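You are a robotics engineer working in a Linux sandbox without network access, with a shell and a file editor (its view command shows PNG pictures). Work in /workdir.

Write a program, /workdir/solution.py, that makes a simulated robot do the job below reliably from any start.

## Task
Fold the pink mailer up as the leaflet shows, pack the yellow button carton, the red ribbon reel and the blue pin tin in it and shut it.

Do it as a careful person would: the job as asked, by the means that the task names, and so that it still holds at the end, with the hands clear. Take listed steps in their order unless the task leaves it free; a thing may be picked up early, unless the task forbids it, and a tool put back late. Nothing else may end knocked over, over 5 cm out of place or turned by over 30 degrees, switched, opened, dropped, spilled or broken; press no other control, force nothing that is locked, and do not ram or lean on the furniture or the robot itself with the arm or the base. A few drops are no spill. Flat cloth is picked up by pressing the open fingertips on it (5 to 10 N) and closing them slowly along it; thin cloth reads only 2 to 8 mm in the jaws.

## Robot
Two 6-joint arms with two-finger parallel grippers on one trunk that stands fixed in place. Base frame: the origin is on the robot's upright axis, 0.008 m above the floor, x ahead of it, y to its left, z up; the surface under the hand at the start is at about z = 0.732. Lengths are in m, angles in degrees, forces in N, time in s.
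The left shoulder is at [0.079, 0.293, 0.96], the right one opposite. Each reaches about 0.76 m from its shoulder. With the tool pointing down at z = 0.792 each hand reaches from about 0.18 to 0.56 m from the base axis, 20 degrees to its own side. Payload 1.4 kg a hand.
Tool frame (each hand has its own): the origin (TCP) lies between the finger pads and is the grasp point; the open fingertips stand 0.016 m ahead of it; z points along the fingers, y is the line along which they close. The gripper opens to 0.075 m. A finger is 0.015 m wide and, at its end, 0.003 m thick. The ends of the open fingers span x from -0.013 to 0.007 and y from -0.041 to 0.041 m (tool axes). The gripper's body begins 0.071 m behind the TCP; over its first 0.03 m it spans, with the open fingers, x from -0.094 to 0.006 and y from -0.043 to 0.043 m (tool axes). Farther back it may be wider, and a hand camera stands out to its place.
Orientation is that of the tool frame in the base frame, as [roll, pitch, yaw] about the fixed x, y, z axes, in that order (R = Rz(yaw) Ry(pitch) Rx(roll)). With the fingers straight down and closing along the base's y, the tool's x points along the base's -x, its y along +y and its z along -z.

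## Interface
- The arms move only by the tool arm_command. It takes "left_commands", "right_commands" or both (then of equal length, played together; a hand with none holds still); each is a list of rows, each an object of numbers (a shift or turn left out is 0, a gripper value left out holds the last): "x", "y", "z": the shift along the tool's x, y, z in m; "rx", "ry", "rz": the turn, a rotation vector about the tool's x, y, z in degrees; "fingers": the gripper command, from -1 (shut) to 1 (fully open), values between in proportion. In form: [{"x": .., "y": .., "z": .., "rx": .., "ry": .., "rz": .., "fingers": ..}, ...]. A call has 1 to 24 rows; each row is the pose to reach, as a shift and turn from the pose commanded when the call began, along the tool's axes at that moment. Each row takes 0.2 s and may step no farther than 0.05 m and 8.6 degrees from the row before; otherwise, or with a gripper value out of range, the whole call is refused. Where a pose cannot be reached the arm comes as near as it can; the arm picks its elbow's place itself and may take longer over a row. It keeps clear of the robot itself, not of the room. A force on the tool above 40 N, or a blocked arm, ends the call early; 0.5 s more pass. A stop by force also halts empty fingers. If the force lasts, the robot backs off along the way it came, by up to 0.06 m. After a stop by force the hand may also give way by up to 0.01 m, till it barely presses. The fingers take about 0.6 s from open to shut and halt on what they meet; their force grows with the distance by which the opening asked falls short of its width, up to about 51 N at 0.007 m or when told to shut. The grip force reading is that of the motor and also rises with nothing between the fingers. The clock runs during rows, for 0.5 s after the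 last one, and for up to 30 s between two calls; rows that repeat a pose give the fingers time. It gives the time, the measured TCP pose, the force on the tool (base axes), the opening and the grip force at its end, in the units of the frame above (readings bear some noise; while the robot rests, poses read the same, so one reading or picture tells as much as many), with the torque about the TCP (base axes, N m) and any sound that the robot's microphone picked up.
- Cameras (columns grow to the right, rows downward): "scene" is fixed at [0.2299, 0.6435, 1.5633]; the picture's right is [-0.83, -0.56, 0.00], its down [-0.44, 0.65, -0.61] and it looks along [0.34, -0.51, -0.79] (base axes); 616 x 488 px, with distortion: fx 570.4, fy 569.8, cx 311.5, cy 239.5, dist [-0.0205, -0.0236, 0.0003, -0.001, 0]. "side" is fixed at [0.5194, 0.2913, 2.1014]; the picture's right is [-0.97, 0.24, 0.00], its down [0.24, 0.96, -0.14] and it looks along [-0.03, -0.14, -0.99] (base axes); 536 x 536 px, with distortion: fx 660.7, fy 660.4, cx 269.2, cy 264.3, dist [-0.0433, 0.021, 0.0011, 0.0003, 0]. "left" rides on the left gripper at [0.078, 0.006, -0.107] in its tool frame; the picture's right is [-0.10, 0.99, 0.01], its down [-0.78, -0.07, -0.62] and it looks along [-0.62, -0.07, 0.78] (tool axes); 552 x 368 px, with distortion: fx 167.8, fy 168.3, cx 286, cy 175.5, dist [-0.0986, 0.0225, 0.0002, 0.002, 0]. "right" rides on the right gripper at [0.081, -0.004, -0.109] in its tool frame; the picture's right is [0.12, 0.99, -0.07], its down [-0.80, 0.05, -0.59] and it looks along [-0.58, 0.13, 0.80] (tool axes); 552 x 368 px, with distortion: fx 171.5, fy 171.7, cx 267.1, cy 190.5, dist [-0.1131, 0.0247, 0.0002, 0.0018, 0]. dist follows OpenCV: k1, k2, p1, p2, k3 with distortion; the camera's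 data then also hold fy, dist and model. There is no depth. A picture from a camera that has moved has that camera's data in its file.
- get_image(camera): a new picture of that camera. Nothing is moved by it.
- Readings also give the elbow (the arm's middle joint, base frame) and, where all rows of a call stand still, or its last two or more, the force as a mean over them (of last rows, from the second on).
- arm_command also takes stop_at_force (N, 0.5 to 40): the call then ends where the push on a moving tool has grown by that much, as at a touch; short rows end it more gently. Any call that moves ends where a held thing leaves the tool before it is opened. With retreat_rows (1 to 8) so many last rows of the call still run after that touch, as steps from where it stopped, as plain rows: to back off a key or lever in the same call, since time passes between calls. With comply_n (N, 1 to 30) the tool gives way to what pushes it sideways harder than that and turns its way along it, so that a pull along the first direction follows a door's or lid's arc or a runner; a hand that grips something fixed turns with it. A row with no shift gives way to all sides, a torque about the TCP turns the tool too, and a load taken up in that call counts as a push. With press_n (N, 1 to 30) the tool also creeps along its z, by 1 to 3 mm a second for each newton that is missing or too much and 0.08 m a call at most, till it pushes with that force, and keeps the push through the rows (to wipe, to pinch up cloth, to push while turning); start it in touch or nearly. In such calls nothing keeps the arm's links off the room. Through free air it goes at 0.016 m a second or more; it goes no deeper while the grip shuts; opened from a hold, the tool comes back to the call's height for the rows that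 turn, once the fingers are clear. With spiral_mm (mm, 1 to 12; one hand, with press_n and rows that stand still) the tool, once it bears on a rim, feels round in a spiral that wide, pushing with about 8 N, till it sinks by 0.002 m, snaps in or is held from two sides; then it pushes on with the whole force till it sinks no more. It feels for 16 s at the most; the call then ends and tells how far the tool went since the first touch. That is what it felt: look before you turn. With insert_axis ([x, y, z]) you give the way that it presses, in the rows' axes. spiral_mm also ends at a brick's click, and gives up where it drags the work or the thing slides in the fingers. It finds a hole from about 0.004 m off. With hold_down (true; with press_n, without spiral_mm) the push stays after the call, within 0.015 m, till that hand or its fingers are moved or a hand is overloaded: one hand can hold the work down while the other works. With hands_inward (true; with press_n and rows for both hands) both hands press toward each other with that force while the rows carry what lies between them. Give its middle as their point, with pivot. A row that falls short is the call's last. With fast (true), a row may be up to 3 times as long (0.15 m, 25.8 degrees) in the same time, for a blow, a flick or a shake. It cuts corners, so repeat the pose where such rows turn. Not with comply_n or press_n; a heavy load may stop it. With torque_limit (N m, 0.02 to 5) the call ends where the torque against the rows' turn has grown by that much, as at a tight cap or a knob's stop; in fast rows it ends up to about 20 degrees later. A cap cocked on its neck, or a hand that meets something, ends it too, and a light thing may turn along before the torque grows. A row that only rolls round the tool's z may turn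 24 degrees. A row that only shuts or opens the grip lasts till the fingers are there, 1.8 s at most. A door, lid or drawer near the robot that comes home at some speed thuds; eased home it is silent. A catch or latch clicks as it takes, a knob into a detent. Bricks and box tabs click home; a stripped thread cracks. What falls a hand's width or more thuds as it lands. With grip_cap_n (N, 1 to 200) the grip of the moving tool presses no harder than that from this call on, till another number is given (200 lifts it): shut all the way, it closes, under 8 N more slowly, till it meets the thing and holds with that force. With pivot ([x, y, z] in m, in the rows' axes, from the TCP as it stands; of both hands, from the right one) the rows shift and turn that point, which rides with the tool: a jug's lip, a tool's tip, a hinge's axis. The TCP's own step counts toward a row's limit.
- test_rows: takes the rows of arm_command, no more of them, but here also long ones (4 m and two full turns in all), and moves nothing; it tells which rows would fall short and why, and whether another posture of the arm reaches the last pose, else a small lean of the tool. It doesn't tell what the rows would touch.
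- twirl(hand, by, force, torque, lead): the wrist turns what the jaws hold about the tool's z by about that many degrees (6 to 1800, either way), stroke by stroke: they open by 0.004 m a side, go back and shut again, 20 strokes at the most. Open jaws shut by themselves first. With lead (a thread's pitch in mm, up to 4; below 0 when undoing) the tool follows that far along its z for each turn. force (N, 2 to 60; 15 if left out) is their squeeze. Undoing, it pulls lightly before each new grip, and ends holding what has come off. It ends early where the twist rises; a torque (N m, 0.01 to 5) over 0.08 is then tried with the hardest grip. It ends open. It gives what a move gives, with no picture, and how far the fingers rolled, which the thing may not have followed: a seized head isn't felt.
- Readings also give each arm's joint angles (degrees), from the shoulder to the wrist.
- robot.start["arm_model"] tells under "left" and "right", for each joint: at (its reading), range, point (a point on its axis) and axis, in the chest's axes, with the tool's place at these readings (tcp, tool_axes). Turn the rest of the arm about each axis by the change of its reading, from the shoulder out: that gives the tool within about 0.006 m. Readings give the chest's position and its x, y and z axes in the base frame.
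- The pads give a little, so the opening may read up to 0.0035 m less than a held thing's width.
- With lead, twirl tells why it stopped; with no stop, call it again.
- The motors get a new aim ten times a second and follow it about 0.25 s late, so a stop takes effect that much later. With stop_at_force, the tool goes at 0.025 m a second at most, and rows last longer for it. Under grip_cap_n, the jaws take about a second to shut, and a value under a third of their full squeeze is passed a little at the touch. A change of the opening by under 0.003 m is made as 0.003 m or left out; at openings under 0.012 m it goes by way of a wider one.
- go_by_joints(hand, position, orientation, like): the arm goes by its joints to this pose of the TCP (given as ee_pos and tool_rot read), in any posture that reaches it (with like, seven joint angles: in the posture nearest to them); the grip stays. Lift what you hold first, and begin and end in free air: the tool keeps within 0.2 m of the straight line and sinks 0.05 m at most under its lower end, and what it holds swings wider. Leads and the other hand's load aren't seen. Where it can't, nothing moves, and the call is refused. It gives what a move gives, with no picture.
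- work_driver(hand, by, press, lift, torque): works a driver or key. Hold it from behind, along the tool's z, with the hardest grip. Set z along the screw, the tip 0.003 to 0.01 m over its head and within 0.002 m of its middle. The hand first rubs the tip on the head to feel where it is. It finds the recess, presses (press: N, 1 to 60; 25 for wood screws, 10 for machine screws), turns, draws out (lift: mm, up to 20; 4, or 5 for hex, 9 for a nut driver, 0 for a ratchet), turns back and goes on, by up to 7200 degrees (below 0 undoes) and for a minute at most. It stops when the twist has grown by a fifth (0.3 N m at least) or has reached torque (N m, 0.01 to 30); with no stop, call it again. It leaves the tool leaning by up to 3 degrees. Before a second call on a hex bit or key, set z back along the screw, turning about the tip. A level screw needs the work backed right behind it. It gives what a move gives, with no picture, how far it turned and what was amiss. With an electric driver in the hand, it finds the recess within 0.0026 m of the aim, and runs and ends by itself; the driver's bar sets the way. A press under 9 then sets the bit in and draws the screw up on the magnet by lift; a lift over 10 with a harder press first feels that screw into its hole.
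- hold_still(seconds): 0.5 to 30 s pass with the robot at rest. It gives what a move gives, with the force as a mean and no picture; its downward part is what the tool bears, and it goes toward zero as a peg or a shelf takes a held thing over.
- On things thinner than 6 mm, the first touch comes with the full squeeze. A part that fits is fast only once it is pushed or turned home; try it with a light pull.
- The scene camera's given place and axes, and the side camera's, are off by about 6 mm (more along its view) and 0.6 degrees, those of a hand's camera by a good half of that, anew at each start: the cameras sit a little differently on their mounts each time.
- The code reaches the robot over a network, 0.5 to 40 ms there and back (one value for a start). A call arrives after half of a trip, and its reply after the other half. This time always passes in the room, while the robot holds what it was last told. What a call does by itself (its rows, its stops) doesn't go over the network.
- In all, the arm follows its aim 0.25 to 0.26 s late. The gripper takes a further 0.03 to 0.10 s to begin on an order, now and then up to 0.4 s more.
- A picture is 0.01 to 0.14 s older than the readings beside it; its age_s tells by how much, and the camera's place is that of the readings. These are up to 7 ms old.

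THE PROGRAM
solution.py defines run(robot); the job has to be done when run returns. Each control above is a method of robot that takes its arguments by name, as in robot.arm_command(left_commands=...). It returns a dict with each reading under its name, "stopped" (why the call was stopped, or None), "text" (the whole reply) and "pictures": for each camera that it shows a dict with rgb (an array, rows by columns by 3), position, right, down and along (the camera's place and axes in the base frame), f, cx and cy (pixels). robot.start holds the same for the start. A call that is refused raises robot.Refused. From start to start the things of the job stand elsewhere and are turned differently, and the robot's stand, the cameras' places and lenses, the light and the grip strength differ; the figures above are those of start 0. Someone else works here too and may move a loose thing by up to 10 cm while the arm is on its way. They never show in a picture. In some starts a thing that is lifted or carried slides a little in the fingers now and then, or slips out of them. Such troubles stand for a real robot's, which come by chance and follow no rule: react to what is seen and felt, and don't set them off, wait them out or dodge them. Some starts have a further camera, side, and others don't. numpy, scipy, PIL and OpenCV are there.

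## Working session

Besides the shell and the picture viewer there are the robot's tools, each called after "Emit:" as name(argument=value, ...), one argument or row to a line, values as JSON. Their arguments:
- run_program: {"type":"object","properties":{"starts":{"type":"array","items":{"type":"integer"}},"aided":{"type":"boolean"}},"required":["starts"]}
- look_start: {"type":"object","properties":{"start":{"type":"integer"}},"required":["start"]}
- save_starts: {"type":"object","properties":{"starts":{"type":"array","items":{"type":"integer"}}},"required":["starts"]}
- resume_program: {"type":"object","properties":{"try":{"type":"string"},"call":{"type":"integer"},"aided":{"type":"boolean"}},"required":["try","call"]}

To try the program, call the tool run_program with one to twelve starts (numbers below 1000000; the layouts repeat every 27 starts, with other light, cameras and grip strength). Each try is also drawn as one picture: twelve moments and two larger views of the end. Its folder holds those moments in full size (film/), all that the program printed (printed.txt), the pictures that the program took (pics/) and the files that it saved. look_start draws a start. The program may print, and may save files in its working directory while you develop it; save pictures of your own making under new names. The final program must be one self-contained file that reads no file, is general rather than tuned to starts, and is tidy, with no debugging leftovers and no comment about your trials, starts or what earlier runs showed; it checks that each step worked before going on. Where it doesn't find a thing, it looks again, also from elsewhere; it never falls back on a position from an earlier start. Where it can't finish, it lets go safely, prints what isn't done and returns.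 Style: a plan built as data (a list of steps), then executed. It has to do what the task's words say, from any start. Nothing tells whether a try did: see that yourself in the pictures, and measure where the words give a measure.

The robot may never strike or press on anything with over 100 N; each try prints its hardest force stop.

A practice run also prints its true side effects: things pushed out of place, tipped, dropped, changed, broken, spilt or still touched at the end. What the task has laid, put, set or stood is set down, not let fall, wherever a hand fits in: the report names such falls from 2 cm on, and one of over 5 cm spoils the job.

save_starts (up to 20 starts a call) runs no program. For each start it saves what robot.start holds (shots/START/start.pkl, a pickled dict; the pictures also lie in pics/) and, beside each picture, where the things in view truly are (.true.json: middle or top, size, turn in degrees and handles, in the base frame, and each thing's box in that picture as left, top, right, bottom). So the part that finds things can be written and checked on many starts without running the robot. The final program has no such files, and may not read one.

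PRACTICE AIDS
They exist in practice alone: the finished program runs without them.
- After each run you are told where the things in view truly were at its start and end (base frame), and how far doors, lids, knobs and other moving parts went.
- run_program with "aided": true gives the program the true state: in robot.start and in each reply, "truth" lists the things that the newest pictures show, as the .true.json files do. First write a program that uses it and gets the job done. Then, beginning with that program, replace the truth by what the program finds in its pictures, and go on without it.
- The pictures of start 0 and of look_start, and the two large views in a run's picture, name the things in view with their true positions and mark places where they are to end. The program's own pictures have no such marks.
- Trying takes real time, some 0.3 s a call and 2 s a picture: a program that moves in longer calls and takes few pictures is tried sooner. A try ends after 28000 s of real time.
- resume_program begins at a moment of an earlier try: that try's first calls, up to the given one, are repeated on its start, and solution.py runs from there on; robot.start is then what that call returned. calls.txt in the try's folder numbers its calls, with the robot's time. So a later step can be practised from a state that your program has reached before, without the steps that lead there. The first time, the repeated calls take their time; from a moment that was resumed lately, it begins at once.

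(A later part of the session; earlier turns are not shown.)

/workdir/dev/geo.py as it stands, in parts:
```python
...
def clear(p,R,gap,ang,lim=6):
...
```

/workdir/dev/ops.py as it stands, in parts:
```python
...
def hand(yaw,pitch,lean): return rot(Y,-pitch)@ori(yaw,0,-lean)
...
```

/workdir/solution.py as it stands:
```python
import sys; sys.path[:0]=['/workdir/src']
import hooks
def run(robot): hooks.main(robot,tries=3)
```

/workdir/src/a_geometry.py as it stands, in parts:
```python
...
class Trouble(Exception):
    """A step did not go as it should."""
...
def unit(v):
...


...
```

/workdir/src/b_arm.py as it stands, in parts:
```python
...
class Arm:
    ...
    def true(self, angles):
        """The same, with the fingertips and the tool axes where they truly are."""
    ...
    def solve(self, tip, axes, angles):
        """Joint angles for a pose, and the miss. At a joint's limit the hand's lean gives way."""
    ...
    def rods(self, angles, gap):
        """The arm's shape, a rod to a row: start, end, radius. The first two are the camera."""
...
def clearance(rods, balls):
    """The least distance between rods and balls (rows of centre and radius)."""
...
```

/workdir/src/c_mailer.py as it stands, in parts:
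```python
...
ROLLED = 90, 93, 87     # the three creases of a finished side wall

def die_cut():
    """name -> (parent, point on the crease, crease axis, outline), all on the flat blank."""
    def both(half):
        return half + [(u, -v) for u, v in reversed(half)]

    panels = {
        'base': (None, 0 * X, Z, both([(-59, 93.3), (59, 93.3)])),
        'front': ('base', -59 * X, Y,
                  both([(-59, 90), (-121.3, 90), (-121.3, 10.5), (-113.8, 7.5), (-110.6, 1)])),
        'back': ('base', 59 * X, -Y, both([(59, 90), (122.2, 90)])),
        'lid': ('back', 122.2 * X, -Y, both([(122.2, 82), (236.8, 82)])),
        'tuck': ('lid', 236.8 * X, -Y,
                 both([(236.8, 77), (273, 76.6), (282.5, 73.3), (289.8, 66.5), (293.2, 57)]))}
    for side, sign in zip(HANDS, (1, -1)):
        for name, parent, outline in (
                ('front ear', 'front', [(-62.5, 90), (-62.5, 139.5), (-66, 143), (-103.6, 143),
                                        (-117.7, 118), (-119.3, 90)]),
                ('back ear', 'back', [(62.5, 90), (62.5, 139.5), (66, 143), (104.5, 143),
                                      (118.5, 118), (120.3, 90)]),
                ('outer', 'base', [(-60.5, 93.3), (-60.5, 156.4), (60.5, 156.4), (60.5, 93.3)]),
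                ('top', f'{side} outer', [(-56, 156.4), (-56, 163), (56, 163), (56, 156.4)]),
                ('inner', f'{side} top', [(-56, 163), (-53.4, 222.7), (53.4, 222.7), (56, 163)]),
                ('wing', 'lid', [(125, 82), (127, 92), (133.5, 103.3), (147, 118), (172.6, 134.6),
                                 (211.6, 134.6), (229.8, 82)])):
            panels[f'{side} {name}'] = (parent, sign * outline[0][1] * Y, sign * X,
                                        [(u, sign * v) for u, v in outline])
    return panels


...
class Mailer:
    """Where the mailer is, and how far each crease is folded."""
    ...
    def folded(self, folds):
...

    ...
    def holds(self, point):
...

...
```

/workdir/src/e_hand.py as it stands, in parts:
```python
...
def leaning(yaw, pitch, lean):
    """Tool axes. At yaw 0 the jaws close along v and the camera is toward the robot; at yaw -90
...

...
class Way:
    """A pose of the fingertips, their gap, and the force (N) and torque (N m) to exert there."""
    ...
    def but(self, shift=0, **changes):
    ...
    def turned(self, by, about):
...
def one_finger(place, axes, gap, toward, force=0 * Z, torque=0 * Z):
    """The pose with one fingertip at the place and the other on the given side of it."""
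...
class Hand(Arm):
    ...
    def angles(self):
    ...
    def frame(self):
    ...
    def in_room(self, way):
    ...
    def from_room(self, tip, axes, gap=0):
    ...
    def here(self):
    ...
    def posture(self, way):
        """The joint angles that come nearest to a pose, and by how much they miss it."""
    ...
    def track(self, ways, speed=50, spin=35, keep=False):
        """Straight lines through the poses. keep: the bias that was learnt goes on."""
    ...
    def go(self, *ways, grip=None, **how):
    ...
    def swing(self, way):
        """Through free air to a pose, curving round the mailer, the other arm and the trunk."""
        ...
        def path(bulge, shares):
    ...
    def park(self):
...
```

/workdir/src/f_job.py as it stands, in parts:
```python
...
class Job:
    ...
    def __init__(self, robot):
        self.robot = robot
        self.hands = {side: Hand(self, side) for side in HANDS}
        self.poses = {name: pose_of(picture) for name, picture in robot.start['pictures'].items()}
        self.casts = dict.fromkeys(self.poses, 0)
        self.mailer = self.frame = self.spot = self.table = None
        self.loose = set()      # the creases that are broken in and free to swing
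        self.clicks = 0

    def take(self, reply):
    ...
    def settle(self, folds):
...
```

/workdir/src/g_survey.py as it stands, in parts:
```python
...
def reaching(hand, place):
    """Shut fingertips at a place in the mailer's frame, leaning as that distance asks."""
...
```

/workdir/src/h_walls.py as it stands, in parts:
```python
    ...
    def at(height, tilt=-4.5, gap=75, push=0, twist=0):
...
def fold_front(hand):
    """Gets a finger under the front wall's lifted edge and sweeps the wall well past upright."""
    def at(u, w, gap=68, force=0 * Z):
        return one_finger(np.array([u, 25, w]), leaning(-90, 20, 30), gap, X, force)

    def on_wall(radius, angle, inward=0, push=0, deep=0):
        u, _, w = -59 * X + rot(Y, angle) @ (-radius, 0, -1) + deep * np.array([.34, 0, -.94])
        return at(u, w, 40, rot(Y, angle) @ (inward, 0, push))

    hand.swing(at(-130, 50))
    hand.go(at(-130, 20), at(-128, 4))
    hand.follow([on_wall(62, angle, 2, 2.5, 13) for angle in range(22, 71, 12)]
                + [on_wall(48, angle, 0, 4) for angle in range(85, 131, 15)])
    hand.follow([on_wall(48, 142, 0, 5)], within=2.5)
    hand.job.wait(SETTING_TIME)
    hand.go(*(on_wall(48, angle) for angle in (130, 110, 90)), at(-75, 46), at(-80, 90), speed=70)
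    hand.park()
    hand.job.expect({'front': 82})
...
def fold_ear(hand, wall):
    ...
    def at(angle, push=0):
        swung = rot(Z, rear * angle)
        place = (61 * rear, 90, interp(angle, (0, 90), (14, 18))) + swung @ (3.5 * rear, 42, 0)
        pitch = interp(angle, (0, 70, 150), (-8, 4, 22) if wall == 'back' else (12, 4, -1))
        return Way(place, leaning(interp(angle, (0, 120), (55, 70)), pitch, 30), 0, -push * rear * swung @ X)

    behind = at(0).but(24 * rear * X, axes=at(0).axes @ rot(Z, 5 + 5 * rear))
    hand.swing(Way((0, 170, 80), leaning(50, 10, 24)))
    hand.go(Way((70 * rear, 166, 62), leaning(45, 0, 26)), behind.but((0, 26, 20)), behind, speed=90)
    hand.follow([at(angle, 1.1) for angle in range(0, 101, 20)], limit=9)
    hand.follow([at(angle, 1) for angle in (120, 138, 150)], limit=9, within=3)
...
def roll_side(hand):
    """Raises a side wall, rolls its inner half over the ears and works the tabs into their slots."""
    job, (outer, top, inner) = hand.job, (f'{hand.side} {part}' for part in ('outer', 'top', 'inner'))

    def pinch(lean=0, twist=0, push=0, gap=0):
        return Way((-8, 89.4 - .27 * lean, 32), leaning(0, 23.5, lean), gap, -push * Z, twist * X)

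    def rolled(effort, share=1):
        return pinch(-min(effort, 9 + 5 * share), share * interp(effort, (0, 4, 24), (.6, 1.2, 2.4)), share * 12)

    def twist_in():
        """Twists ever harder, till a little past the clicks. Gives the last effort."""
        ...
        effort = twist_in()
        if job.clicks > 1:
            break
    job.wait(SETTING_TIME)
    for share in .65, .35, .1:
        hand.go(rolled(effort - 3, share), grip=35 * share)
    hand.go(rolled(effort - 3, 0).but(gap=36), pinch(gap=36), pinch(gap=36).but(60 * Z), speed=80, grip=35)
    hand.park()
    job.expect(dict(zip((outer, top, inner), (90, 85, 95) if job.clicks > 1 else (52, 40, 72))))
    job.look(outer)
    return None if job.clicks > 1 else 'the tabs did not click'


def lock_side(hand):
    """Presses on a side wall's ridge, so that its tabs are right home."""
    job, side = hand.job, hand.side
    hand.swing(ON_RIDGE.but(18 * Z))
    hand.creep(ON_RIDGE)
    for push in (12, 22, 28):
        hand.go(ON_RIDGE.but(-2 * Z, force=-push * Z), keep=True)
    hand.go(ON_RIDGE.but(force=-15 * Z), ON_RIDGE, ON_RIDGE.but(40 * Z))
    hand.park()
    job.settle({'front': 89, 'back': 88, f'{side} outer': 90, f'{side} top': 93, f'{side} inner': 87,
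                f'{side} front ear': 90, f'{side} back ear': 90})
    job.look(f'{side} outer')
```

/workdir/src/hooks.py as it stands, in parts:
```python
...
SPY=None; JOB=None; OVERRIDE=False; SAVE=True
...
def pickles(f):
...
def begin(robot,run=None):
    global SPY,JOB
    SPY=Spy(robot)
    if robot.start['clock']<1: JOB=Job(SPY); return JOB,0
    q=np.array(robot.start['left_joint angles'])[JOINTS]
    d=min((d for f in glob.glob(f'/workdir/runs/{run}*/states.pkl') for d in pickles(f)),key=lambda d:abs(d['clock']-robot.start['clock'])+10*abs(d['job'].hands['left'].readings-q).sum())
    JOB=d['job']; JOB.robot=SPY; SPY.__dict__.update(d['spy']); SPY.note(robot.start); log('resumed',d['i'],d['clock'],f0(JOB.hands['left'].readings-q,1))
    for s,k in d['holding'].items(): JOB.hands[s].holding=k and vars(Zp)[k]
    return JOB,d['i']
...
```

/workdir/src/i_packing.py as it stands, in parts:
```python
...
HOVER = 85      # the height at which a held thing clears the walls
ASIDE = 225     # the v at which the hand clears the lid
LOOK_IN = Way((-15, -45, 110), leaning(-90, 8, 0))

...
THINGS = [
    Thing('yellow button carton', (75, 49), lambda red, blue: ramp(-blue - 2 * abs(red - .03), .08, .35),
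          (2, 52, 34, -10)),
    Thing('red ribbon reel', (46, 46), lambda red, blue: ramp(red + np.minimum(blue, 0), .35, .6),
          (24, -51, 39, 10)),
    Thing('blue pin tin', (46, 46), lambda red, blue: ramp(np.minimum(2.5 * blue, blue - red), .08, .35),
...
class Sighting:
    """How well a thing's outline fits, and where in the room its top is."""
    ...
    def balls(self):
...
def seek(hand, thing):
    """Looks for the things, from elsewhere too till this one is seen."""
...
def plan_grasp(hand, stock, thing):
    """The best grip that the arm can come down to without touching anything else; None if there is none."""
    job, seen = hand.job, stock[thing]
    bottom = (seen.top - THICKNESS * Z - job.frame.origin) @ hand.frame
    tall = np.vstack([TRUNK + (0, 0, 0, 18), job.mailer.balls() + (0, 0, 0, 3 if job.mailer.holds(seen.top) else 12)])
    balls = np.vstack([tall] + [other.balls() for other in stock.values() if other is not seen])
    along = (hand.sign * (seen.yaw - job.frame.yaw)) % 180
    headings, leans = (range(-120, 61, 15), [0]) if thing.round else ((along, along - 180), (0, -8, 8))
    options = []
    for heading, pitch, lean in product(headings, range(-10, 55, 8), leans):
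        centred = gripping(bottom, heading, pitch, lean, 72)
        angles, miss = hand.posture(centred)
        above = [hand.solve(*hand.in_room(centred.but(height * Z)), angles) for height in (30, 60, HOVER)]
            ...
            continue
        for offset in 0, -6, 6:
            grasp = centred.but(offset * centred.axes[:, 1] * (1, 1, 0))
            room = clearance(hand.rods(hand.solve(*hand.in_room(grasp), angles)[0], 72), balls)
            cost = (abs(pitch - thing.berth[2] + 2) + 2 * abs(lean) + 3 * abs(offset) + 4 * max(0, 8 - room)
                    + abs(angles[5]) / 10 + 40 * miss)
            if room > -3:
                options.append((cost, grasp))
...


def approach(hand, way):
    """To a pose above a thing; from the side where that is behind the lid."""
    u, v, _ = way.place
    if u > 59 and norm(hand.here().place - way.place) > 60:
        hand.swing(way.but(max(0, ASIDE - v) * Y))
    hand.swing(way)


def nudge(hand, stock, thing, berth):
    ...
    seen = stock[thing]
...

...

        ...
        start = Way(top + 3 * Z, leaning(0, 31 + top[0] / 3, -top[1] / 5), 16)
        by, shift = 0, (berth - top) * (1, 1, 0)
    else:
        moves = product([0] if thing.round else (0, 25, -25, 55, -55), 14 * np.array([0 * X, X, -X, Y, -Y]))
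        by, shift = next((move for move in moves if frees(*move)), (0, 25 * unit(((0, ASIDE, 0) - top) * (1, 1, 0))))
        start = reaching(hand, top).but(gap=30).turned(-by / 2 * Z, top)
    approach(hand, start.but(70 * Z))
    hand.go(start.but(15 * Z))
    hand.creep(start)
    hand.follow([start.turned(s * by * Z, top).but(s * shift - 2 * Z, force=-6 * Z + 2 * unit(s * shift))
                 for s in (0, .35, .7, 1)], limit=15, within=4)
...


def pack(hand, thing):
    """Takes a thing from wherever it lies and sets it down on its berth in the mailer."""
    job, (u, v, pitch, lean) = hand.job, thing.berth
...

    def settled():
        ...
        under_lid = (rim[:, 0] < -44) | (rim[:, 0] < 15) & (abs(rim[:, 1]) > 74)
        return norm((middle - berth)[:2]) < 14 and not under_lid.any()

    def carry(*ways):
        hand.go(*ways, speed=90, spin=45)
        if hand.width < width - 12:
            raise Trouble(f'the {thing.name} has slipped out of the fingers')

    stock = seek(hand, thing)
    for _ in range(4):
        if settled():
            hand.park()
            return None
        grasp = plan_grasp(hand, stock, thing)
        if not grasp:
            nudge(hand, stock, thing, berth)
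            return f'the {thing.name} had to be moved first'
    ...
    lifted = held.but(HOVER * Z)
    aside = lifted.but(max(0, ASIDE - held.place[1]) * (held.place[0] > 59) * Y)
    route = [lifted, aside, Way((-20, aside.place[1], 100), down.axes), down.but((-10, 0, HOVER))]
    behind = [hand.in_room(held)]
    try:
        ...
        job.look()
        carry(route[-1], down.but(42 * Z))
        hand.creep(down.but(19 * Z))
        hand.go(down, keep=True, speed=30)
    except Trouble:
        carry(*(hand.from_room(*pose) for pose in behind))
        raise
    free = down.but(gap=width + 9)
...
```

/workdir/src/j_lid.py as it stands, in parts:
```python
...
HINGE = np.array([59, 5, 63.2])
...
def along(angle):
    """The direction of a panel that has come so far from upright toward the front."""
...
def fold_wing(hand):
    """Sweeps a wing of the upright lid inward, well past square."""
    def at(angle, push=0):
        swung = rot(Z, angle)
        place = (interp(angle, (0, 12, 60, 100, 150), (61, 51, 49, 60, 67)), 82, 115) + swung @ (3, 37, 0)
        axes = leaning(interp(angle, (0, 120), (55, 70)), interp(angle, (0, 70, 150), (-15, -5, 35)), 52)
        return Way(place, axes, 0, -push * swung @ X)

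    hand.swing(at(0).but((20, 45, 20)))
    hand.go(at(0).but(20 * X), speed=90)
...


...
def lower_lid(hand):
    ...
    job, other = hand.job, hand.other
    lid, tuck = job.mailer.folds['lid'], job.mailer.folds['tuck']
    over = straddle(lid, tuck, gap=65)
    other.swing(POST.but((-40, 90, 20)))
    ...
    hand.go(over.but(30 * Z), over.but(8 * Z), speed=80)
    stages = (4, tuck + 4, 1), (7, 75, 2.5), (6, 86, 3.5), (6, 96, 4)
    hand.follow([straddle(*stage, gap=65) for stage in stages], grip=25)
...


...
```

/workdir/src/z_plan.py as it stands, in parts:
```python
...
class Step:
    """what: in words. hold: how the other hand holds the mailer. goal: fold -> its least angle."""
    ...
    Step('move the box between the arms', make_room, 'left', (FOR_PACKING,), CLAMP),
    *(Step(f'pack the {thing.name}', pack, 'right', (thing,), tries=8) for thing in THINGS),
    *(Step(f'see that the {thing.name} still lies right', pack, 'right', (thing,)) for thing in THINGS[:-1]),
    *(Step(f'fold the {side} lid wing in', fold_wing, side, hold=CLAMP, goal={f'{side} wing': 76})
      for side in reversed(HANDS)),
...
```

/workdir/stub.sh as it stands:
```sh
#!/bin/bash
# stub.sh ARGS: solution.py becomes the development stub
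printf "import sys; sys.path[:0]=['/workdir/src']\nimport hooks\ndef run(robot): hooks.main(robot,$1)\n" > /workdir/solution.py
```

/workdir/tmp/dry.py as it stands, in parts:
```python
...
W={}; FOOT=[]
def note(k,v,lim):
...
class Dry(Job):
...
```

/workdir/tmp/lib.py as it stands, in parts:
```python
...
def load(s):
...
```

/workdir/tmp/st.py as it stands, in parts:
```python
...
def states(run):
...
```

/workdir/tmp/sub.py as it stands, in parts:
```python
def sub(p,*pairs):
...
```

```bash
cd /workdir && cp -r src tmp/src111 && python3 - <<'E'
import sys; sys.path[:0]=['tmp']
from sub import *
sub('src/h_walls.py',
('''    def at(u, w, gap=68, force=0 * Z):
        return one_finger(np.array([u, 25, w]), leaning(-90, 20, 30), gap, X, force)

    def on_wall(radius, angle, inward=0, push=0, deep=0):
        u, _, w = -59 * X + rot(Y, angle) @ (-radius, 0, -1) + deep * np.array([.34, 0, -.94])
        return at(u, w, 40, rot(Y, angle) @ (inward, 0, push))

    hand.swing(at(-130, 50))
    hand.go(at(-130, 20), at(-128, 4))
''','''    def at(u, w, gap=68, force=0 * Z):
        return one_finger(np.array([u, 25, w]), leaning(-90, min(20, room + (u + 130) / 3), 30), gap, X, force)

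    def on_wall(radius, angle, inward=0, push=0, deep=0):
        u, _, w = -59 * X + rot(Y, angle) @ (-radius, 0, -1) + deep * np.array([.34, 0, -.94])
        return at(u, w, 40, rot(Y, angle) @ (inward, 0, push))

    for room in 20, 15, 10, 5, 0:    # the pitch for which the robot's trunk leaves room
        with suppress(OutOfReach):
            hand.swing(at(-130, 50))
            hand.go(at(-130, 20), at(-128, 4))
            break
    else:
        raise Trouble('there is no room for the hand before the front wall')
'''),
('''        pitch = interp(angle, (0, 70, 150), (-8, 4, 22) if wall == 'back' else (12, 4, -1))
        return Way(place, leaning(interp(angle, (0, 120), (55, 70)), pitch, 30), 0, -push * rear * swung @ X)

    behind = at(0).but(24 * rear * X, axes=at(0).axes @ rot(Z, 5 + 5 * rear))
    hand.swing(Way((0, 170, 80), leaning(50, 10, 24)))
    hand.go(Way((70 * rear, 166, 62), leaning(45, 0, 26)), behind.but((0, 26, 20)), behind, speed=90)
''','''        yaw = interp(angle, (15, 120), (38 if wall == 'back' else 55, 70))
        pitch = interp(angle, (0, 70, 150), (-8, 4, 22) if wall == 'back' else (12, 4, -1))
        return Way(place, leaning(yaw, pitch, 30), 0, -push * rear * swung @ X)

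    behind = at(0).but(24 * rear * X)
    hand.swing(Way((0, 170, 80), leaning(50, 10, 24)))
    hand.go(Way((70 * rear, 166, 62), leaning(40, 0, 26)), behind.but((0, 26, 20)), behind, speed=90)
'''),
('''    job.settle({'front': 89, 'back': 88, f'{side} outer': 90, f'{side} top': 93, f'{side} inner': 87,
                f'{side} front ear': 90, f'{side} back ear': 90})
''','''    job.settle({'front': 89, 'back': 88, f'{side} front ear': 90, f'{side} back ear': 90,
                **dict(zip(side_folds(side), ROLLED))})
'''),
('''    job, (outer, top, inner) = hand.job, (f'{hand.side} {part}' for part in ('outer', 'top', 'inner'))
''','''    job, outer = hand.job, f'{hand.side} outer'
'''),
('dict(zip((outer, top, inner), (90','dict(zip(side_folds(hand.side), (90'))
sub('src/c_mailer.py',('''

def die_cut():''','''

def side_folds(side):
    return [f'{side} {part}' for part in ('outer', 'top', 'inner')]


def die_cut():'''))
sub('src/d_vision.py',("return (fold, f'{side} top', f'{side} inner), [","return side_folds(side), ["))
sub('src/j_lid.py',
('''        swung = rot(Z, angle)
        place = (interp(angle, (0, 12, 60, 100, 150), (61, 51, 49, 60, 67)), 82, 115) + swung @ (3, 37, 0)
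''','''        give, height, radius = (interp(angle, (0, 12, 50, 100, 150), values) for values in (
            (lid - 4, lid + 6, lid + 8, 0, -9), (36, 36, 36, 48, 52), (40, 40, 40, 37, 37)))
        swung = rot(Z, angle)
        place = HINGE + 77 * Y + height * along(give) + swung @ (3, radius, 0)
'''),
('''    """Sweeps a wing of the upright lid inward, well past square."""''','''    """Sweeps a wing inward, well past square. It is pushed low down, where the lid gives least."""'''),
('''    hand.swing(at(0).but((20, 45, 20)))''','''    lid = hand.job.mailer.folds['lid']
    hand.swing(at(0).but((20, 42, 36)))'''),
('''    lid, tuck = job.mailer.folds['lid'], job.mailer.folds['tuck']
''','''    lid, tuck = job.mailer.folds['lid'] - 4, job.mailer.folds['tuck']
'''),
('stages = (4, tuck + 4, 1), (7, 75, 2.5)','stages = (lid + 2, tuck + 6, 1), (4, tuck + 8, 1.5), (7, 75, 2.5)'))
sub('src/f_job.py',('''        self.clicks = 0
''','''        self.fallen = set()     # the things that have slipped, and are to be set down anew
        self.clicks = 0
'''))
sub('src/i_packing.py',('ASIDE = 225 ','ASIDE = 265 '),
('''        for offset in 0, -6, 6:
            grasp = centred.but(offset * centred.axes[:, 1] * (1, 1, 0))
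            room = clearance(hand.rods(hand.solve(*hand.in_room(grasp), angles)[0], 72), balls)
            cost = (abs(pitch - thing.berth[2] + 2) + 2 * abs(lean) + 3 * abs(offset) + 4 * max(0, 8 - room)
                    + abs(angles[5]) / 10 + 40 * miss)
''','''        for offset, gap in (0, 72), (-6, 72), (6, 72), (0, 60):
            grasp = centred.but(offset * centred.axes[:, 1] * (1, 1, 0), gap=gap)
            room = clearance(hand.rods(hand.solve(*hand.in_room(grasp), angles)[0], gap), balls)
            cost = (abs(pitch - thing.berth[2] + 2) + 2 * abs(lean) + 3 * abs(offset) + 4 * max(0, 8 - room)
                    + abs(angles[5]) / 10 + 40 * miss - 3 * gap)
'''),
('''        by, shift = 0, (berth - top) * (1, 1, 0)
''','''        by, shift, push = 0, (berth - top) * (1, 1, 0), 1.5
'''),
('''        start = reaching(hand, top).but(gap=30).turned(-by / 2 * Z, top)
''','''        start, push = reaching(hand, top).but(gap=30).turned(-by / 2 * Z, top), 6
'''),
('force=-6 * Z + 2 * unit(s * shift))','force=push * (unit(s * shift) / 3 - Z))'),
('''def pack(hand, thing):
    """Takes a thing from wherever it lies and sets it down on its berth in the mailer."""''','''def pack(hand, thing, leeway):
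    """Takes a thing from wherever it lies and sets it down in the mailer, so near to its berth."""'''),
('< 14 and not under_lid.any()','< leeway and job.mailer.holds(stock[thing].top) and not under_lid.any()'),
('''        if hand.width < width - 12:
''','''        if hand.width < width - 12:
            job.fallen.add(thing)
'''),
('''    stock = seek(hand, thing)
    for _ in range(4):
        if settled():
            hand.park()
            return None
        grasp = plan_grasp(hand, stock, thing)
        if not grasp:
''','''    stock, fallen = seek(hand, thing), thing in job.fallen
    job.fallen.discard(thing)
    for _ in range(4):
        grasp = plan_grasp(hand, stock, thing) if fallen or not settled() else None
        if settled() and not grasp:
            hand.park()
            return None
        if not grasp:
'''),
('''    route = [lifted, aside, Way((-20, aside.place[1], 100), down.axes), down.but((-10, 0, HOVER))]
''','''    route = [lifted, aside, Way((-20, aside.place[1], 100), down.axes), down.but((-10, -v / 3, HOVER))]
'''),
('''        carry(route[-1], down.but(42 * Z))
''','''        carry(route[-1], down.but((0, -v / 3, 42)), down.but(38 * Z))
'''),
('''        carry(*(hand.from_room(*pose) for pose in behind))
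''','''        if thing not in job.fallen:
            carry(*(hand.from_room(*pose) for pose in behind))
'''))
sub('src/z_plan.py',("""    *(Step(f'pack the {thing.name}', pack, 'right', (thing,), tries=8) for thing in THINGS),
    *(Step(f'see that the {thing.name} still lies right', pack, 'right', (thing,)) for thing in THINGS[:-1]),
""","""    *(Step(f'pack the {thing.name}', pack, 'right', (thing, leeway), tries=8)
      for thing, leeway in zip(THINGS, (14, 14, np.inf))),
    *(Step(f'see that the {thing.name} still lies right', pack, 'right', (thing, np.inf)) for thing in THINGS[:-1]),
"""))
E
OMP_NUM_THREADS=1 python3 tmp/dry.py 3 12 "[(364,216,4),(385,100,3),(460,80,3)]"; OMP_NUM_THREADS=1 python3 tmp/dry.py 24 28 "[(380,165,9),(385,30,3),(440,60,3)]"; OMP_NUM_THREADS=1 python3 tmp/dry.py 24 28 "[(380,165,9)]" feet; ./callno.sh 23 111_start2; ./callno.sh 18 111_start52 111_start33; ./callno.sh 2 111_start35
```

```text
{3: 'fold_front', 4: 'make_room', 5: 'lift_back', 6: 'make_room', 7: 'fold_back', 8: 'fold_ear', 9: 'fold_ear', 10: 'fold_ear', 11: 'fold_ear'}
(364, 216, 4) 8:lLidBody@162+2
(385, 100, 3) 8:lLidBody@162+2
(460, 80, 3) 7:lJ@132-9,lJ@133-14,lJ@140-9 8:lLidBody@162+2 10:rJ@160-10
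{24: 'fold_wing', 25: 'fold_wing', 26: 'bend_tuck', 27: 'shut_lid'}
(380, 165, 9) 24:rLidBody@26+3 25:lLidBody@26+5 27:rJ@71-13,rLidBody@75-14
(385, 30, 3) 24:rLidBody@26+3 25:lLidBody@26+5 27:rLidArm@20+6,rLidBody@75-13
(440, 60, 3) 24:rJ4@23-9,rLidBody@26+3 25:lLidBody@26+5 27:rLidArm@20+6,rJ@71-9,rLidBody@75-14
{24: 'fold_wing', 25: 'fold_wing', 26: 'bend_tuck', 27: 'shut_lid'}
111_start2 n 1065 clock 778.7 ['1064 784.0 get_image', '1065 784.0 get_image', '1066 789.5 test_rows'] of 1230
111_start52 n 819 clock 592.0 ['818 592.1 get_image', '819 592.1 get_image', '820 592.4 test_rows'] of 935
111_start33 n 861 clock 608.8 ['860 608.9 get_image', '861 608.9 get_image', '862 609.1 test_rows'] of 1450
111_start35 n 198 clock 144.1 ['197 144.2 get_image', '198 144.2 get_image', '199 145.1 test_rows'] of 303Traceback (most recent call last):
  File "<stdin>", line 60, in <module>
  File "/workdir/tmp/sub.py", line 4, in sub
    assert a in s,(p,a); s=s.replace(a,b)
           ^^^^^^
AssertionError: ('/workdir/src/d_vision.py', "return (fold, f'{side} top', f'{side} inner), [")
Traceback (most recent call last):
  File "/workdir/tmp/dry.py", line 51, in <module>
    lo=B[B[:,2]-B[:,3]<82]; k=(lo[:,1]+lo[:,3]).argmax(); l2=B[B[:,2]-B[:,3]<30]
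                              ~~~~~~~~~~~~~~~~~~~~~~~~^^
ValueError: attempt to get argmax of an empty sequence
```

View /workdir/tmp/a.png

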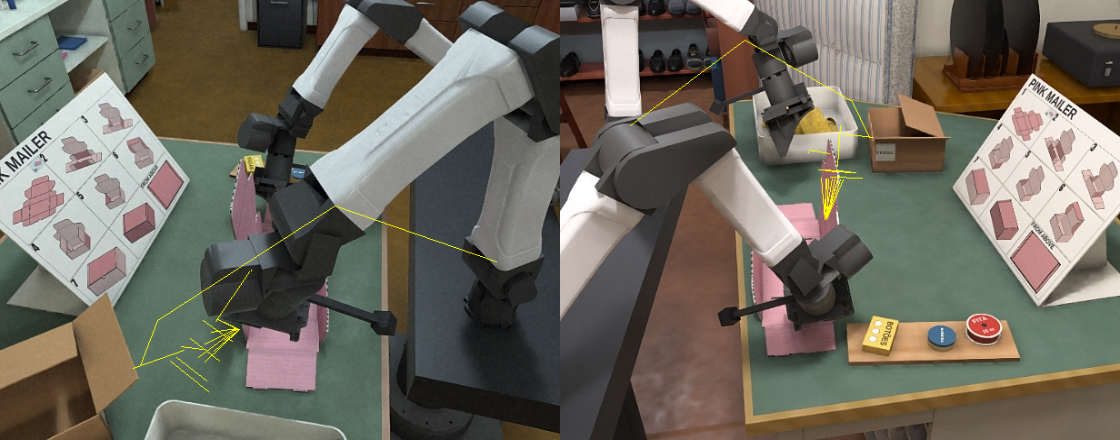

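```bash
cd /workdir && cat tmp/sub.py; grep -n -A22 'def angles_to_try' src/d_vision.py; grep -n 'ROLLED' src/*.py; grep -n 'least_blue\|-.07' src/d_vision.py
```

```text
def sub(p,*pairs):
    p='/workdir/'+p; s=open(p).read()
    for a,b in pairs:
        assert a in s,(p,a); s=s.replace(a,b)
    open(p,'w').write(s)
def between(p,a,b,new):
    p='/workdir/'+p; s=open(p).read(); i=s.index(a); j=s.index(b,i) if b else len(s); open(p,'w').write(s[:i]+new+s[j:])
167:def angles_to_try(fold):
168-    """A fold that is in doubt with those that go with it, and the sets of angles that they may have."""
169-    side, _, kind = fold.rpartition(' ')
170-    if kind == 'outer':
171-        return (fold, f'{side} top', f'{side} inner'), [*product((0, 25, 50), (0, 45), (0, 65)), ROLLED]
172-    angles = {'ear': range(0, 100, 7), 'wing': (0, 15, 30, 45, 60, 90), 'lid': range(-16, 93, 4),
173-              'tuck': range(0, 91, 10)}.get(kind, range(0, 100, 3))
174-    return [fold], product(angles)
175-
176-
177-def scan_fold(mailer, views, fold):
178-    """The mailer with that fold at another angle, if the views clearly bear that out better."""
179-    names, choices = angles_to_try(fold)
180-    trials = [mailer] + [mailer.folded(dict(zip(names, angles))) for angles in choices]
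181-    moving = BLANK.carries[BLANK.names.index(fold)][BLANK.panel]
182-    swept = np.vstack([trial.place(BLANK.panel[moving][::4], BLANK.point[moving][::4]) for trial in trials])
183-    scores = sum(support(view, trials, swept) for view in views)
184-    return trials[scores.argmax()] if scores.max() > scores[0] + 40 else mailer
185-
186-
187-def support(view, trials, swept):
188-    """How well each trial's pink area and inner edges agree with the view, around some points."""
189-    rays = swept - view.eye
src/c_mailer.py:7:ROLLED = 90, 93, 87     # the three creases of a finished side wall
src/d_vision.py:171:        return (fold, f'{side} top', f'{side} inner'), [*product((0, 25, 50), (0, 45), (0, 65)), ROLLED]
src/h_walls.py:286:                **dict(zip(side_folds(side), ROLLED))})
10:def pinkness(colour, least_blue=(-.22, -.12)):
12:    return ramp(red, .07, .15) * ramp(red, .85, .7) * ramp(blue, *least_blue)
197:    pink, square = pinkness(colour, (-.07, 0)), np.ones((3, 3))
```

```bash
cd /workdir && python3 - <<'E'
import sys; sys.path[:0]=['tmp']
from sub import *
sub('src/d_vision.py',("return (fold, f'{side} top', f'{side} inner'), [","return side_folds(side), ["))
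sub('src/j_lid.py',
('''        swung = rot(Z, angle)
        place = (interp(angle, (0, 12, 60, 100, 150), (61, 51, 49, 60, 67)), 82, 115) + swung @ (3, 37, 0)
''','''        give, height, radius = (interp(angle, (0, 12, 50, 100, 150), values) for values in (
            (lid - 4, lid + 6, lid + 8, 0, -9), (36, 36, 36, 48, 52), (40, 40, 40, 37, 37)))
        swung = rot(Z, angle)
        place = HINGE + 77 * Y + height * along(give) + swung @ (3, radius, 0)
'''),
('''    """Sweeps a wing of the upright lid inward, well past square."""''','''    """Sweeps a wing inward, well past square. It is pushed low down, where the lid gives least."""'''),
('''    hand.swing(at(0).but((20, 45, 20)))''','''    lid = hand.job.mailer.folds['lid']
    hand.swing(at(0).but((20, 42, 36)))'''),
('''    lid, tuck = job.mailer.folds['lid'], job.mailer.folds['tuck']
''','''    lid, tuck = job.mailer.folds['lid'] - 4, job.mailer.folds['tuck']
'''),
('stages = (4, tuck + 4, 1), (7, 75, 2.5)','stages = (lid + 2, tuck + 6, 1), (4, tuck + 8, 1.5), (7, 75, 2.5)'))
sub('src/f_job.py',('''        self.clicks = 0
''','''        self.fallen = set()     # the things that have slipped, and are to be set down anew
        self.clicks = 0
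'''))
sub('src/i_packing.py',('ASIDE = 225 ','ASIDE = 265 '),
('''        for offset in 0, -6, 6:
            grasp = centred.but(offset * centred.axes[:, 1] * (1, 1, 0))
            room = clearance(hand.rods(hand.solve(*hand.in_room(grasp), angles)[0], 72), balls)
            cost = (abs(pitch - thing.berth[2] + 2) + 2 * abs(lean) + 3 * abs(offset) + 4 * max(0, 8 - room)
                    + abs(angles[5]) / 10 + 40 * miss)
''','''        for offset, gap in (0, 72), (-6, 72), (6, 72), (0, 60):
            grasp = centred.but(offset * centred.axes[:, 1] * (1, 1, 0), gap=gap)
            room = clearance(hand.rods(hand.solve(*hand.in_room(grasp), angles)[0], gap), balls)
            cost = (abs(pitch - thing.berth[2] + 2) + 2 * abs(lean) + 3 * abs(offset) + 4 * max(0, 8 - room)
                    + abs(angles[5]) / 10 + 40 * miss - 3 * gap)
'''),
('''        by, shift = 0, (berth - top) * (1, 1, 0)
''','''        by, shift, push = 0, (berth - top) * (1, 1, 0), 1.5
'''),
('''        start = reaching(hand, top).but(gap=30).turned(-by / 2 * Z, top)
''','''        start, push = reaching(hand, top).but(gap=30).turned(-by / 2 * Z, top), 6
'''),
('force=-6 * Z + 2 * unit(s * shift))','force=push * (unit(s * shift) / 3 - Z))'),
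('''def pack(hand, thing):
    """Takes a thing from wherever it lies and sets it down on its berth in the mailer."""''','''def pack(hand, thing, leeway):
    """Takes a thing from wherever it lies and sets it down in the mailer, so near to its berth."""'''),
('< 14 and not under_lid.any()','< leeway and job.mailer.holds(stock[thing].top) and not under_lid.any()'),
('''        if hand.width < width - 12:
''','''        if hand.width < width - 12:
            job.fallen.add(thing)
'''),
('''    stock = seek(hand, thing)
    for _ in range(4):
        if settled():
            hand.park()
            return None
        grasp = plan_grasp(hand, stock, thing)
        if not grasp:
''','''    stock, fallen = seek(hand, thing), thing in job.fallen
    job.fallen.discard(thing)
    for _ in range(4):
        grasp = plan_grasp(hand, stock, thing) if fallen or not settled() else None
        if settled() and not grasp:
            hand.park()
            return None
        if not grasp:
'''),
('''    route = [lifted, aside, Way((-20, aside.place[1], 100), down.axes), down.but((-10, 0, HOVER))]
''','''    route = [lifted, aside, Way((-20, aside.place[1], 100), down.axes), down.but((-10, -v / 3, HOVER))]
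'''),
('''        carry(route[-1], down.but(42 * Z))
''','''        carry(route[-1], down.but((0, -v / 3, 42)), down.but(38 * Z))
'''),
('''        carry(*(hand.from_room(*pose) for pose in behind))
''','''        if thing not in job.fallen:
            carry(*(hand.from_room(*pose) for pose in behind))
'''))
sub('src/z_plan.py',("""    *(Step(f'pack the {thing.name}', pack, 'right', (thing,), tries=8) for thing in THINGS),
    *(Step(f'see that the {thing.name} still lies right', pack, 'right', (thing,)) for thing in THINGS[:-1]),
""","""    *(Step(f'pack the {thing.name}', pack, 'right', (thing, leeway), tries=8)
      for thing, leeway in zip(THINGS, (14, 14, np.inf))),
    *(Step(f'see that the {thing.name} still lies right', pack, 'right', (thing, np.inf)) for thing in THINGS[:-1]),
"""))
sub('src/hooks.py',("JOB.robot=SPY;","JOB.robot=SPY; vars(JOB).setdefault('fallen',set());"))
E
OMP_NUM_THREADS=1 python3 tmp/dry.py 24 28 "[(380,165,9),(385,30,3),(440,60,3)]"; python3 - <<'E'
import sys; sys.path[:0]=['/workdir/tmp']
from lk import *
S=[d for d in pickles(f'runs/111_start42/states.pkl') if d['i']==8][0]; j=S['job']; h=j.hands['left']
def run(ws):
  for back in (76,84,90):
    B=j.mailer.folded({'back':back}).balls(); B=B[B[:,2]>j.mailer.origin[2]+70]; out=[]
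    h.goal=h.posture(ws[0])[0]; tr=h.track(ws[1:],speed=90)
    print(back,' '.join('%.0f/%.0f/%.0f'%(clearance(h.rods(q,0)[:2],B),clearance(h.rods(q,0)[2:7],B),clearance(h.rods(q,0)[7:17],B)) for q,_,_ in tr))
b=Way((88.5,132,14),leaning(38,-8,30)); run([Way((0,170,80),leaning(50,10,24)),Way((70,166,62),leaning(40,0,26)),b.but((0,26,20)),b])
E
sed -n 162p src/h_walls.py; python3 -c "
import json,glob
f=glob.glob('/workdir/shots/25/pics/*scene.true.json')[0]; d=json.load(open(f)); print(str(d)[:300])"; cat tmp/lib.py 2>/dev/null | head -12; ls dev | head -30 | tr '\n' ' '
```

```text
{24: 'fold_wing', 25: 'fold_wing', 26: 'bend_tuck', 27: 'shut_lid'}
(380, 165, 9) 24:rLidBody@29+3 25:lLidBody@29+5 27:rJ@71-9,rJ@74-14,rJ@76-10,rLidBody@78-14
(385, 30, 3) 24:rLidBody@29+3 25:lLidBody@29+5 27:rLidArm@20+6,rLidBody@78-13
(440, 60, 3) 24:rJ4@26-10,rLidBody@29+3 25:lLidBody@29+5 27:rLidArm@20+6,rJ@74-11,rLidBody@78-14
76 139/81/79 127/69/68 115/59/57 105/51/49 94/48/44 82/46/45 70/48/47 58/53/51 47/43/45 38/35/39
84 126/68/68 114/59/58 104/52/49 90/49/45 77/50/44 65/52/47 54/57/52 44/64/58 31/55/53 19/48/49
90 116/61/59 105/54/51 91/51/45 78/52/43 66/57/46 55/61/51 45/67/57 37/73/65 22/64/60 8/57/56
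    hand.follow([at(angle, 1) for angle in (120, 138, 150)], limit=9, within=3)
{'time_s': 0.0, 'things': [{'name': 'pink mailer', 'centre': [0.401, 0.124, 0.748], 'size': [0.186, 0.118, 0.003], 'yaw': -94.0, 'tilt': 0, 'foot_top_z': [0.746, 0.749], 'box': [285, 267, 382, 371]}, {'name': 'yellow button carton', 'centre': [0.638, -0.203, 0.763], 'size': [0.068, 0.043, 0.016], 'y
import json,glob,pickle,numpy as np,cv2
def load(s):
    T={}
    for f in glob.glob(f'/workdir/shots/{s}/pics/*.true.json'):
        for t in json.load(open(f))['things']: T[t['name']]=t
    return pickle.load(open(f'/workdir/shots/{s}/start.pkl','rb')),T
def project(cam,P):
    d=np.asarray(P,float)-np.asarray(cam['position'])
    z=d@np.asarray(cam['along']); x=d@np.asarray(cam['right'])/z; y=d@np.asarray(cam['down'])/z
    k1,k2,p1,p2,k3=cam.get('dist',[0]*5)
    r=x*x+y*y; g=1+k1*r+k2*r*r+k3*r**3
    xd=x*g+2*p1*x*y+p2*(r+2*x*x); yd=y*g+p1*(r+2*y*y)+2*p2*x*y
__pycache__ arm.py ex.py geo.py kin.py model.py ops.py 
```

```bash
cd /workdir && python3 - <<'E'
import sys; sys.path[:0]=['tmp']
from sub import *
sub('src/h_walls.py',("behind = at(0).but(24 * rear * X)","behind = at(0).but(24 * rear * X, axes=at(0).axes @ rot(Z, 5 + 5 * rear))"))
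E
cat > tmp/cp.py <<'E'
from dry import *
import i_packing as P, dry
def f(a):
    by,u,v,yaw=a; j=Dry(R); j.mailer=j.frame=Mailer(np.array([385,by,740.]),by/25).folded({k:90 for k in BLANK.names[1:] if k not in('lid','tuck','left wing','right wing')})
    for h in j.hands.values(): h.errors['tilt']*=0; h.park()
    th=THINGS[0] if yaw>=0 else THINGS[1]; P.seek=lambda h,t:{th:Sighting(th,1,j.frame.origin+h.frame@(u,v,24),yaw)}; W.clear()
    play=j.play
    def p2(tr,grip=None):
        B=j.mailer.balls()
        for q,g,l in tr[h]: note('M',clearance(h.rods(q,max(g,46))[np.r_[:7,-4:0]],B),12)
        play(tr,grip); h.width=max(h.width,46)
    j.play=p2
    try: r=pack(h,th,14)
    except Trouble as e: r=str(e)
    return ('' if 'belongs' in r else r[-14:]+' ')+','.join(f'{k}{v:+}' for k,v in W.items() if k[0]=='M' and not k.endswith(('229','227')))
if __name__=='__main__':
    from multiprocessing import Pool
    Y_=(0,45,70,90,110,135,-1); A=list(product((30,160),(-80,40,120,240),(190,230),Y_)); Rr=Pool(2).map(f,A)
    for i in range(0,len(A),7): print(A[i][:3],' | '.join(Rr[i:i+7]))
E
cd tmp && OMP_NUM_THREADS=1 python3 cp.py; sed -n '136,140p;196,232p' ../src/i_packing.py | grep -n 'swing\|carry\|park' | head -0; grep -n 'swing\|carry(\|park' ../src/i_packing.py | cut -c1-60
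```

```text
(30, -80, 190)  |  |  |  |  |  | M@178+11,M@217+6,M@218+11,M@224+11
(30, -80, 230)  |  |  |  |  |  | M@178+11,M@217+6,M@218+11,M@224+11
(30, 40, 190)  |  |  |  |  |  | M@178+11,M@217+6,M@218+11,M@224+11
(30, 40, 230)  |  |  |  |  |  | M@178+11,M@217+6,M@218+11,M@224+11
(30, 120, 190)  |  |  |  |  | be moved first  | M@178+11,M@217+6,M@218+11,M@224+11
(30, 120, 230)  |  |  |  |  |  | M@178+11,M@217+6,M@218+11,M@224+11
(30, 240, 190)  |  |  |  | be moved first  | M@178+11 | M@178+11,M@217+6,M@218+11,M@224+11
(30, 240, 230)  |  |  |  | M@178-10 |  | M@178+11,M@217+6,M@218+11,M@224+11
(160, -80, 190) MISS@226-7 | MISS@226-7 | MISS@226-7 | MISS@226-7 | MISS@226-7 | MISS@226-7 | M@178+10,M@217+5,M@218+11,M@224+11,MISS@226-7
(160, -80, 230) MISS@226-7 | MISS@226-7 | MISS@226-7 | MISS@226-7 | MISS@226-7 | MISS@226-7 | M@178+10,M@217+5,M@218+11,M@224+11,MISS@226-7
(160, 40, 190) MISS@226-7 | MISS@226-7 | MISS@226-7 | MISS@226-7 | MISS@226-7 | MISS@226-7 | M@178+10,M@217+5,M@218+11,M@224+11,MISS@226-7
(160, 40, 230) MISS@226-7 | MISS@226-7 | MISS@226-7 | MISS@226-7 | MISS@226-7 | MISS@226-7 | M@178+10,M@217+5,M@218+11,M@224+11,MISS@226-7
(160, 120, 190) MISS@226-7 | MISS@226-7 | MISS@226-7 | MISS@226-7 | MISS@226-7 | be moved first  | M@178+10,M@217+5,M@218+11,M@224+11,MISS@226-7
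(160, 120, 230) MISS@226-7 | MISS@226-7 | MISS@226-7 | MISS@226-7 | MISS@226-7 | MISS@226-7 | M@178+10,M@217+5,M@218+11,M@224+11,MISS@226-7
(160, 240, 190) MISS@226-7 | MISS@226-7 | MISS@226-7 | be moved first  | be moved first  | be moved first  | M@178+10,M@217+5,M@218+11,M@224+11,MISS@226-7
(160, 240, 230) MISS@226-7 | MISS@226-7 | MISS@226-7 | be moved first  | be moved first  | be moved first  | M@178+10,M@217+5,M@218+11,M@224+11,MISS@226-7
96:            hand.swing(lookout)
138:        hand.swing(way.but(max(0, ASIDE - v) * Y))
139:    hand.swing(way)
177:    def carry(*ways):
188:            hand.park()
213:            carry(way)
216:        carry(route[-1], down.but((0, -v / 3, 42)), down
221:            carry(*(hand.from_room(*pose) for pose in be
226:    hand.swing(LOOK_IN)
228:    hand.park()
```

```bash
cd /workdir && python3 - <<'E'
import sys; sys.path[:0]=['tmp']
from sub import *
sub('src/i_packing.py',('ASIDE = 265 ','ASIDE = 225 '),('leaning(-90, 8, 0))','leaning(-78, 8, 0))'),
('''def approach(hand, way):
    """To a pose above a thing; from the side where that is behind the lid."""
    u, v, _ = way.place
    if u > 59 and norm(hand.here().place - way.place) > 60:
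        hand.swing(way.but(max(0, ASIDE - v) * Y))
    hand.swing(way)
''','''def aside(way):
    """A pose behind the lid moved outward, the farther the more the hand is turned, till it can pass."""
    u, v, _ = way.place
    return way.but((u > 59) * max(0, ASIDE + 90 * abs(way.axes[0, 1]) - v) * Y)


def approach(hand, way):
    if norm(hand.here().place - way.place) > 60:
        hand.swing(aside(way))
    hand.swing(way)
'''),
('''    aside = lifted.but(max(0, ASIDE - held.place[1]) * (held.place[0] > 59) * Y)
    route = [lifted, aside, Way((-20, aside.place[1], 100), down.axes), down.but((-10, -v / 3, HOVER))]
''','''    route = [lifted, aside(lifted), Way((-20, aside(lifted).place[1], 100), down.axes),
             down.but((-10, -v / 3, HOVER))]
'''))
sub('tmp/cp.py',("product((30,160),(-80,40,120,240),(190,230),Y_)","product((30,210),(70,150,190,240),(190,230),Y_)"),("B),12)","B),5)"))
E
cd tmp && OMP_NUM_THREADS=1 python3 cp.py
```

```text
(30, 70, 190)  |  |  |  |  |  | 
(30, 70, 230)  |  |  |  |  |  | 
(30, 150, 190)  |  |  |  |  |  | 
(30, 150, 230)  |  |  |  |  |  | 
(30, 190, 190)  |  |  |  |  |  | 
(30, 190, 230)  |  |  |  |  |  | 
(30, 240, 190)  |  |  |  | be moved first  |  | 
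(30, 240, 230)  |  |  |  |  |  | 
(210, 70, 190) MISS@230-11 | MISS@230-11 | MISS@230-11 | MISS@230-11 | MISS@230-11 | MISS@230-11 | MISS@230-11
(210, 70, 230) MISS@230-11 | MISS@230-11 | MISS@230-11 | MISS@230-11 | MISS@230-11 | MISS@230-11 | MISS@230-11
(210, 150, 190) MISS@230-11 | MISS@230-11 | MISS@230-11 | MISS@230-11 | be moved first  | be moved first  | MISS@230-11
(210, 150, 230) MISS@230-11 | MISS@230-11 | MISS@230-11 | MISS@230-11 | be moved first  | be moved first  | MISS@230-11
(210, 190, 190) MISS@230-11 | MISS@230-11 | MISS@230-11 | MISS@230-11 | be moved first  | be moved first  | MISS@230-11
(210, 190, 230) MISS@230-11 | MISS@230-11 | MISS@230-11 | MISS@230-11 | be moved first  | be moved first  | MISS@230-11
(210, 240, 190) MISS@230-11 | MISS@230-11 | MISS@230-11 | be moved first  | be moved first  | be moved first  | MISS@230-11
(210, 240, 230) MISS@230-11 | MISS@230-11 | MISS@230-11 | be moved first  | be moved first  | be moved first  | MISS@230-11
```

```bash
cd /workdir && sed -i 's/leaning(-78, 8, 0))/leaning(-90, 8, 10))/' src/i_packing.py && sed -i 's/product((30,210),(70,150,190,240),(190,230),Y_)/product((30,220),(70,),(190,),Y_)/' tmp/cp.py && cd tmp && OMP_NUM_THREADS=1 python3 cp.py; cd ..; ./stub.sh "'111',tries=3"
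```

```text
(30, 70, 190)  |  |  |  |  |  | 
(220, 70, 190) MISS@230-8 | MISS@230-8 | MISS@230-8 | MISS@230-8 | MISS@230-8 | MISS@230-8 | MISS@230-8
```

Emit:
resume_program(
  try="111_start2",
  call=1065,
  aided=true,
)

```text
start 2: the program ran to its end; ended at 964 s after 233 calls; force stops 0; side effects: none; picture: runs/112_start2/film.png
truly, at the start (base frame, m): pink mailer middle [0.405, 0.257, 0.737], turned -59.0 degrees; yellow button carton middle [0.556, -0.042, 0.752], turned 140.0 degrees; pink mailer inside top [0.409, 0.259, 0.738], turned -59.0 degrees; red ribbon reel middle [0.399, -0.123, 0.753], turned -167.0 degrees; blue pin tin middle [0.475, -0.063, 0.752], turned -76.0 degrees; pink mailer front wall middle [0.328, 0.21, 0.737], turned to 0.0 degrees (shut 90.0, open 0.0); pink mailer left front ear middle [0.269, 0.311, 0.737], turned to -0.0 degrees (shut 90.0, open 0.0); pink mailer left outer wall middle [0.341, 0.364, 0.737], turned to -0.0 degrees (shut 90.0, open 0.0); pink mailer left wall top middle [0.323, 0.394, 0.737], turned to 0.0 degrees (shut 90.0, open 0.0); pink mailer left inner wall middle [0.305, 0.423, 0.737], turned to 0.0 degrees (shut 90.0, open 0.0); pink mailer right front ear middle [0.389, 0.111, 0.737], turned to -0.0 degrees (shut 90.0, open 0.0); pink mailer back wall middle [0.483, 0.304, 0.737], turned to -0.0 degrees (shut 90.0, open 0.0); pink mailer left back ear middle [0.422, 0.402, 0.737], turned to 0.0 degrees (shut 90.0, open 0.0); pink mailer right outer wall middle [0.47, 0.15, 0.737], turned to -0.0 degrees (shut 90.0, open 0.0); pink mailer right wall top middle [0.488, 0.12, 0.737], turned to 0.0 degrees (shut 90.0, open 0.0); pink mailer right back ear middle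 [0.542, 0.203, 0.737], turned to 0.0 degrees (shut 90.0, open 0.0)
truly, at the end (base frame, m): pink mailer left wall top middle [0.39, 0.247, 0.8], turned to 92.4 degrees (shut 90.0, open 0.0); pink mailer right wall top middle [0.41, 0.068, 0.8], turned to 92.7 degrees (shut 90.0, open 0.0); pink mailer right outer wall middle [0.41, 0.064, 0.768], turned to 89.6 degrees (shut 90.0, open 0.0); pink mailer left outer wall middle [0.39, 0.25, 0.768], turned to 89.6 degrees (shut 90.0, open 0.0); notions board middle [0.489, -0.079, 0.74], turned -66.0 degrees; pink mailer right lid wing middle [0.41, 0.076, 0.774], turned to 90.6 degrees (shut 90.0, open 0.0); pink mailer left inner wall middle [0.391, 0.243, 0.768], turned to 86.9 degrees (shut 90.0, open 0.0); pink mailer left lid wing middle [0.392, 0.238, 0.774], turned to 92.9 degrees (shut 90.0, open 0.0); pink mailer right inner wall middle [0.41, 0.072, 0.768], turned to 86.6 degrees (shut 90.0, open 0.0); pink mailer lid middle [0.401, 0.157, 0.797], turned to 91.5 degrees (shut 90.0, open 0.0); pink mailer tuck flap middle [0.344, 0.151, 0.767], turned to 88.1 degrees (shut 90.0, open 0.0); pink mailer front wall middle [0.341, 0.151, 0.768], turned to 89.4 degrees (shut 90.0, open 0.0); pink mailer back wall middle [0.458, 0.164, 0.768], turned to 90.8 degrees (shut 90.0, open 0.0); small yellow t-shirt middle [0.448, 0.711, 0.769], its own corners (two of the hem, then the upper outer ends) [[0.416, 0.699, 0.747], [0.442, 0.693, 0.74], [0.507, 0.625, 0.74], [0.421, 0.81, 0.74]], the middle of its top edge [0.492, 0.728, 0.741], 21% lying open; washing tub middle [0.447, 0.712, 0.775], turned -90.0 degrees
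truly, parts that move: pink mailer front wall turns from 90 (shut) to 0 (open) degrees: 0 at the start, 0 to 140.5 on the way, 89.4 at the end; pink mailer left front ear turns from 90 (shut) to 0 (open) degrees: -0 at the start, -11.7 to 148.5 on the way, 89.5 at the end; pink mailer left outer wall turns from 90 (shut) to 0 (open) degrees: -0 at the start, -0 to 90.5 on the way, 89.6 at the end; pink mailer left wall top turns from 90 (shut) to 0 (open) degrees: 0 at the start, 0 to 98.2 on the way, 92.4 at the end; pink mailer left inner wall turns from 90 (shut) to 0 (open) degrees: 0 at the start, -0.1 to 114.9 on the way, 86.9 at the end; pink mailer right front ear turns from 90 (shut) to 0 (open) degrees: -0 at the start, -11.7 to 148 on the way, 89.5 at the end; pink mailer back wall turns from 90 (shut) to 0 (open) degrees: -0 at the start, -0 to 142.8 on the way, 90.8 at the end; pink mailer left back ear turns from 90 (shut) to 0 (open) degrees: 0 at the start, -14.3 to 147.8 on the way, 89.5 at the end
```

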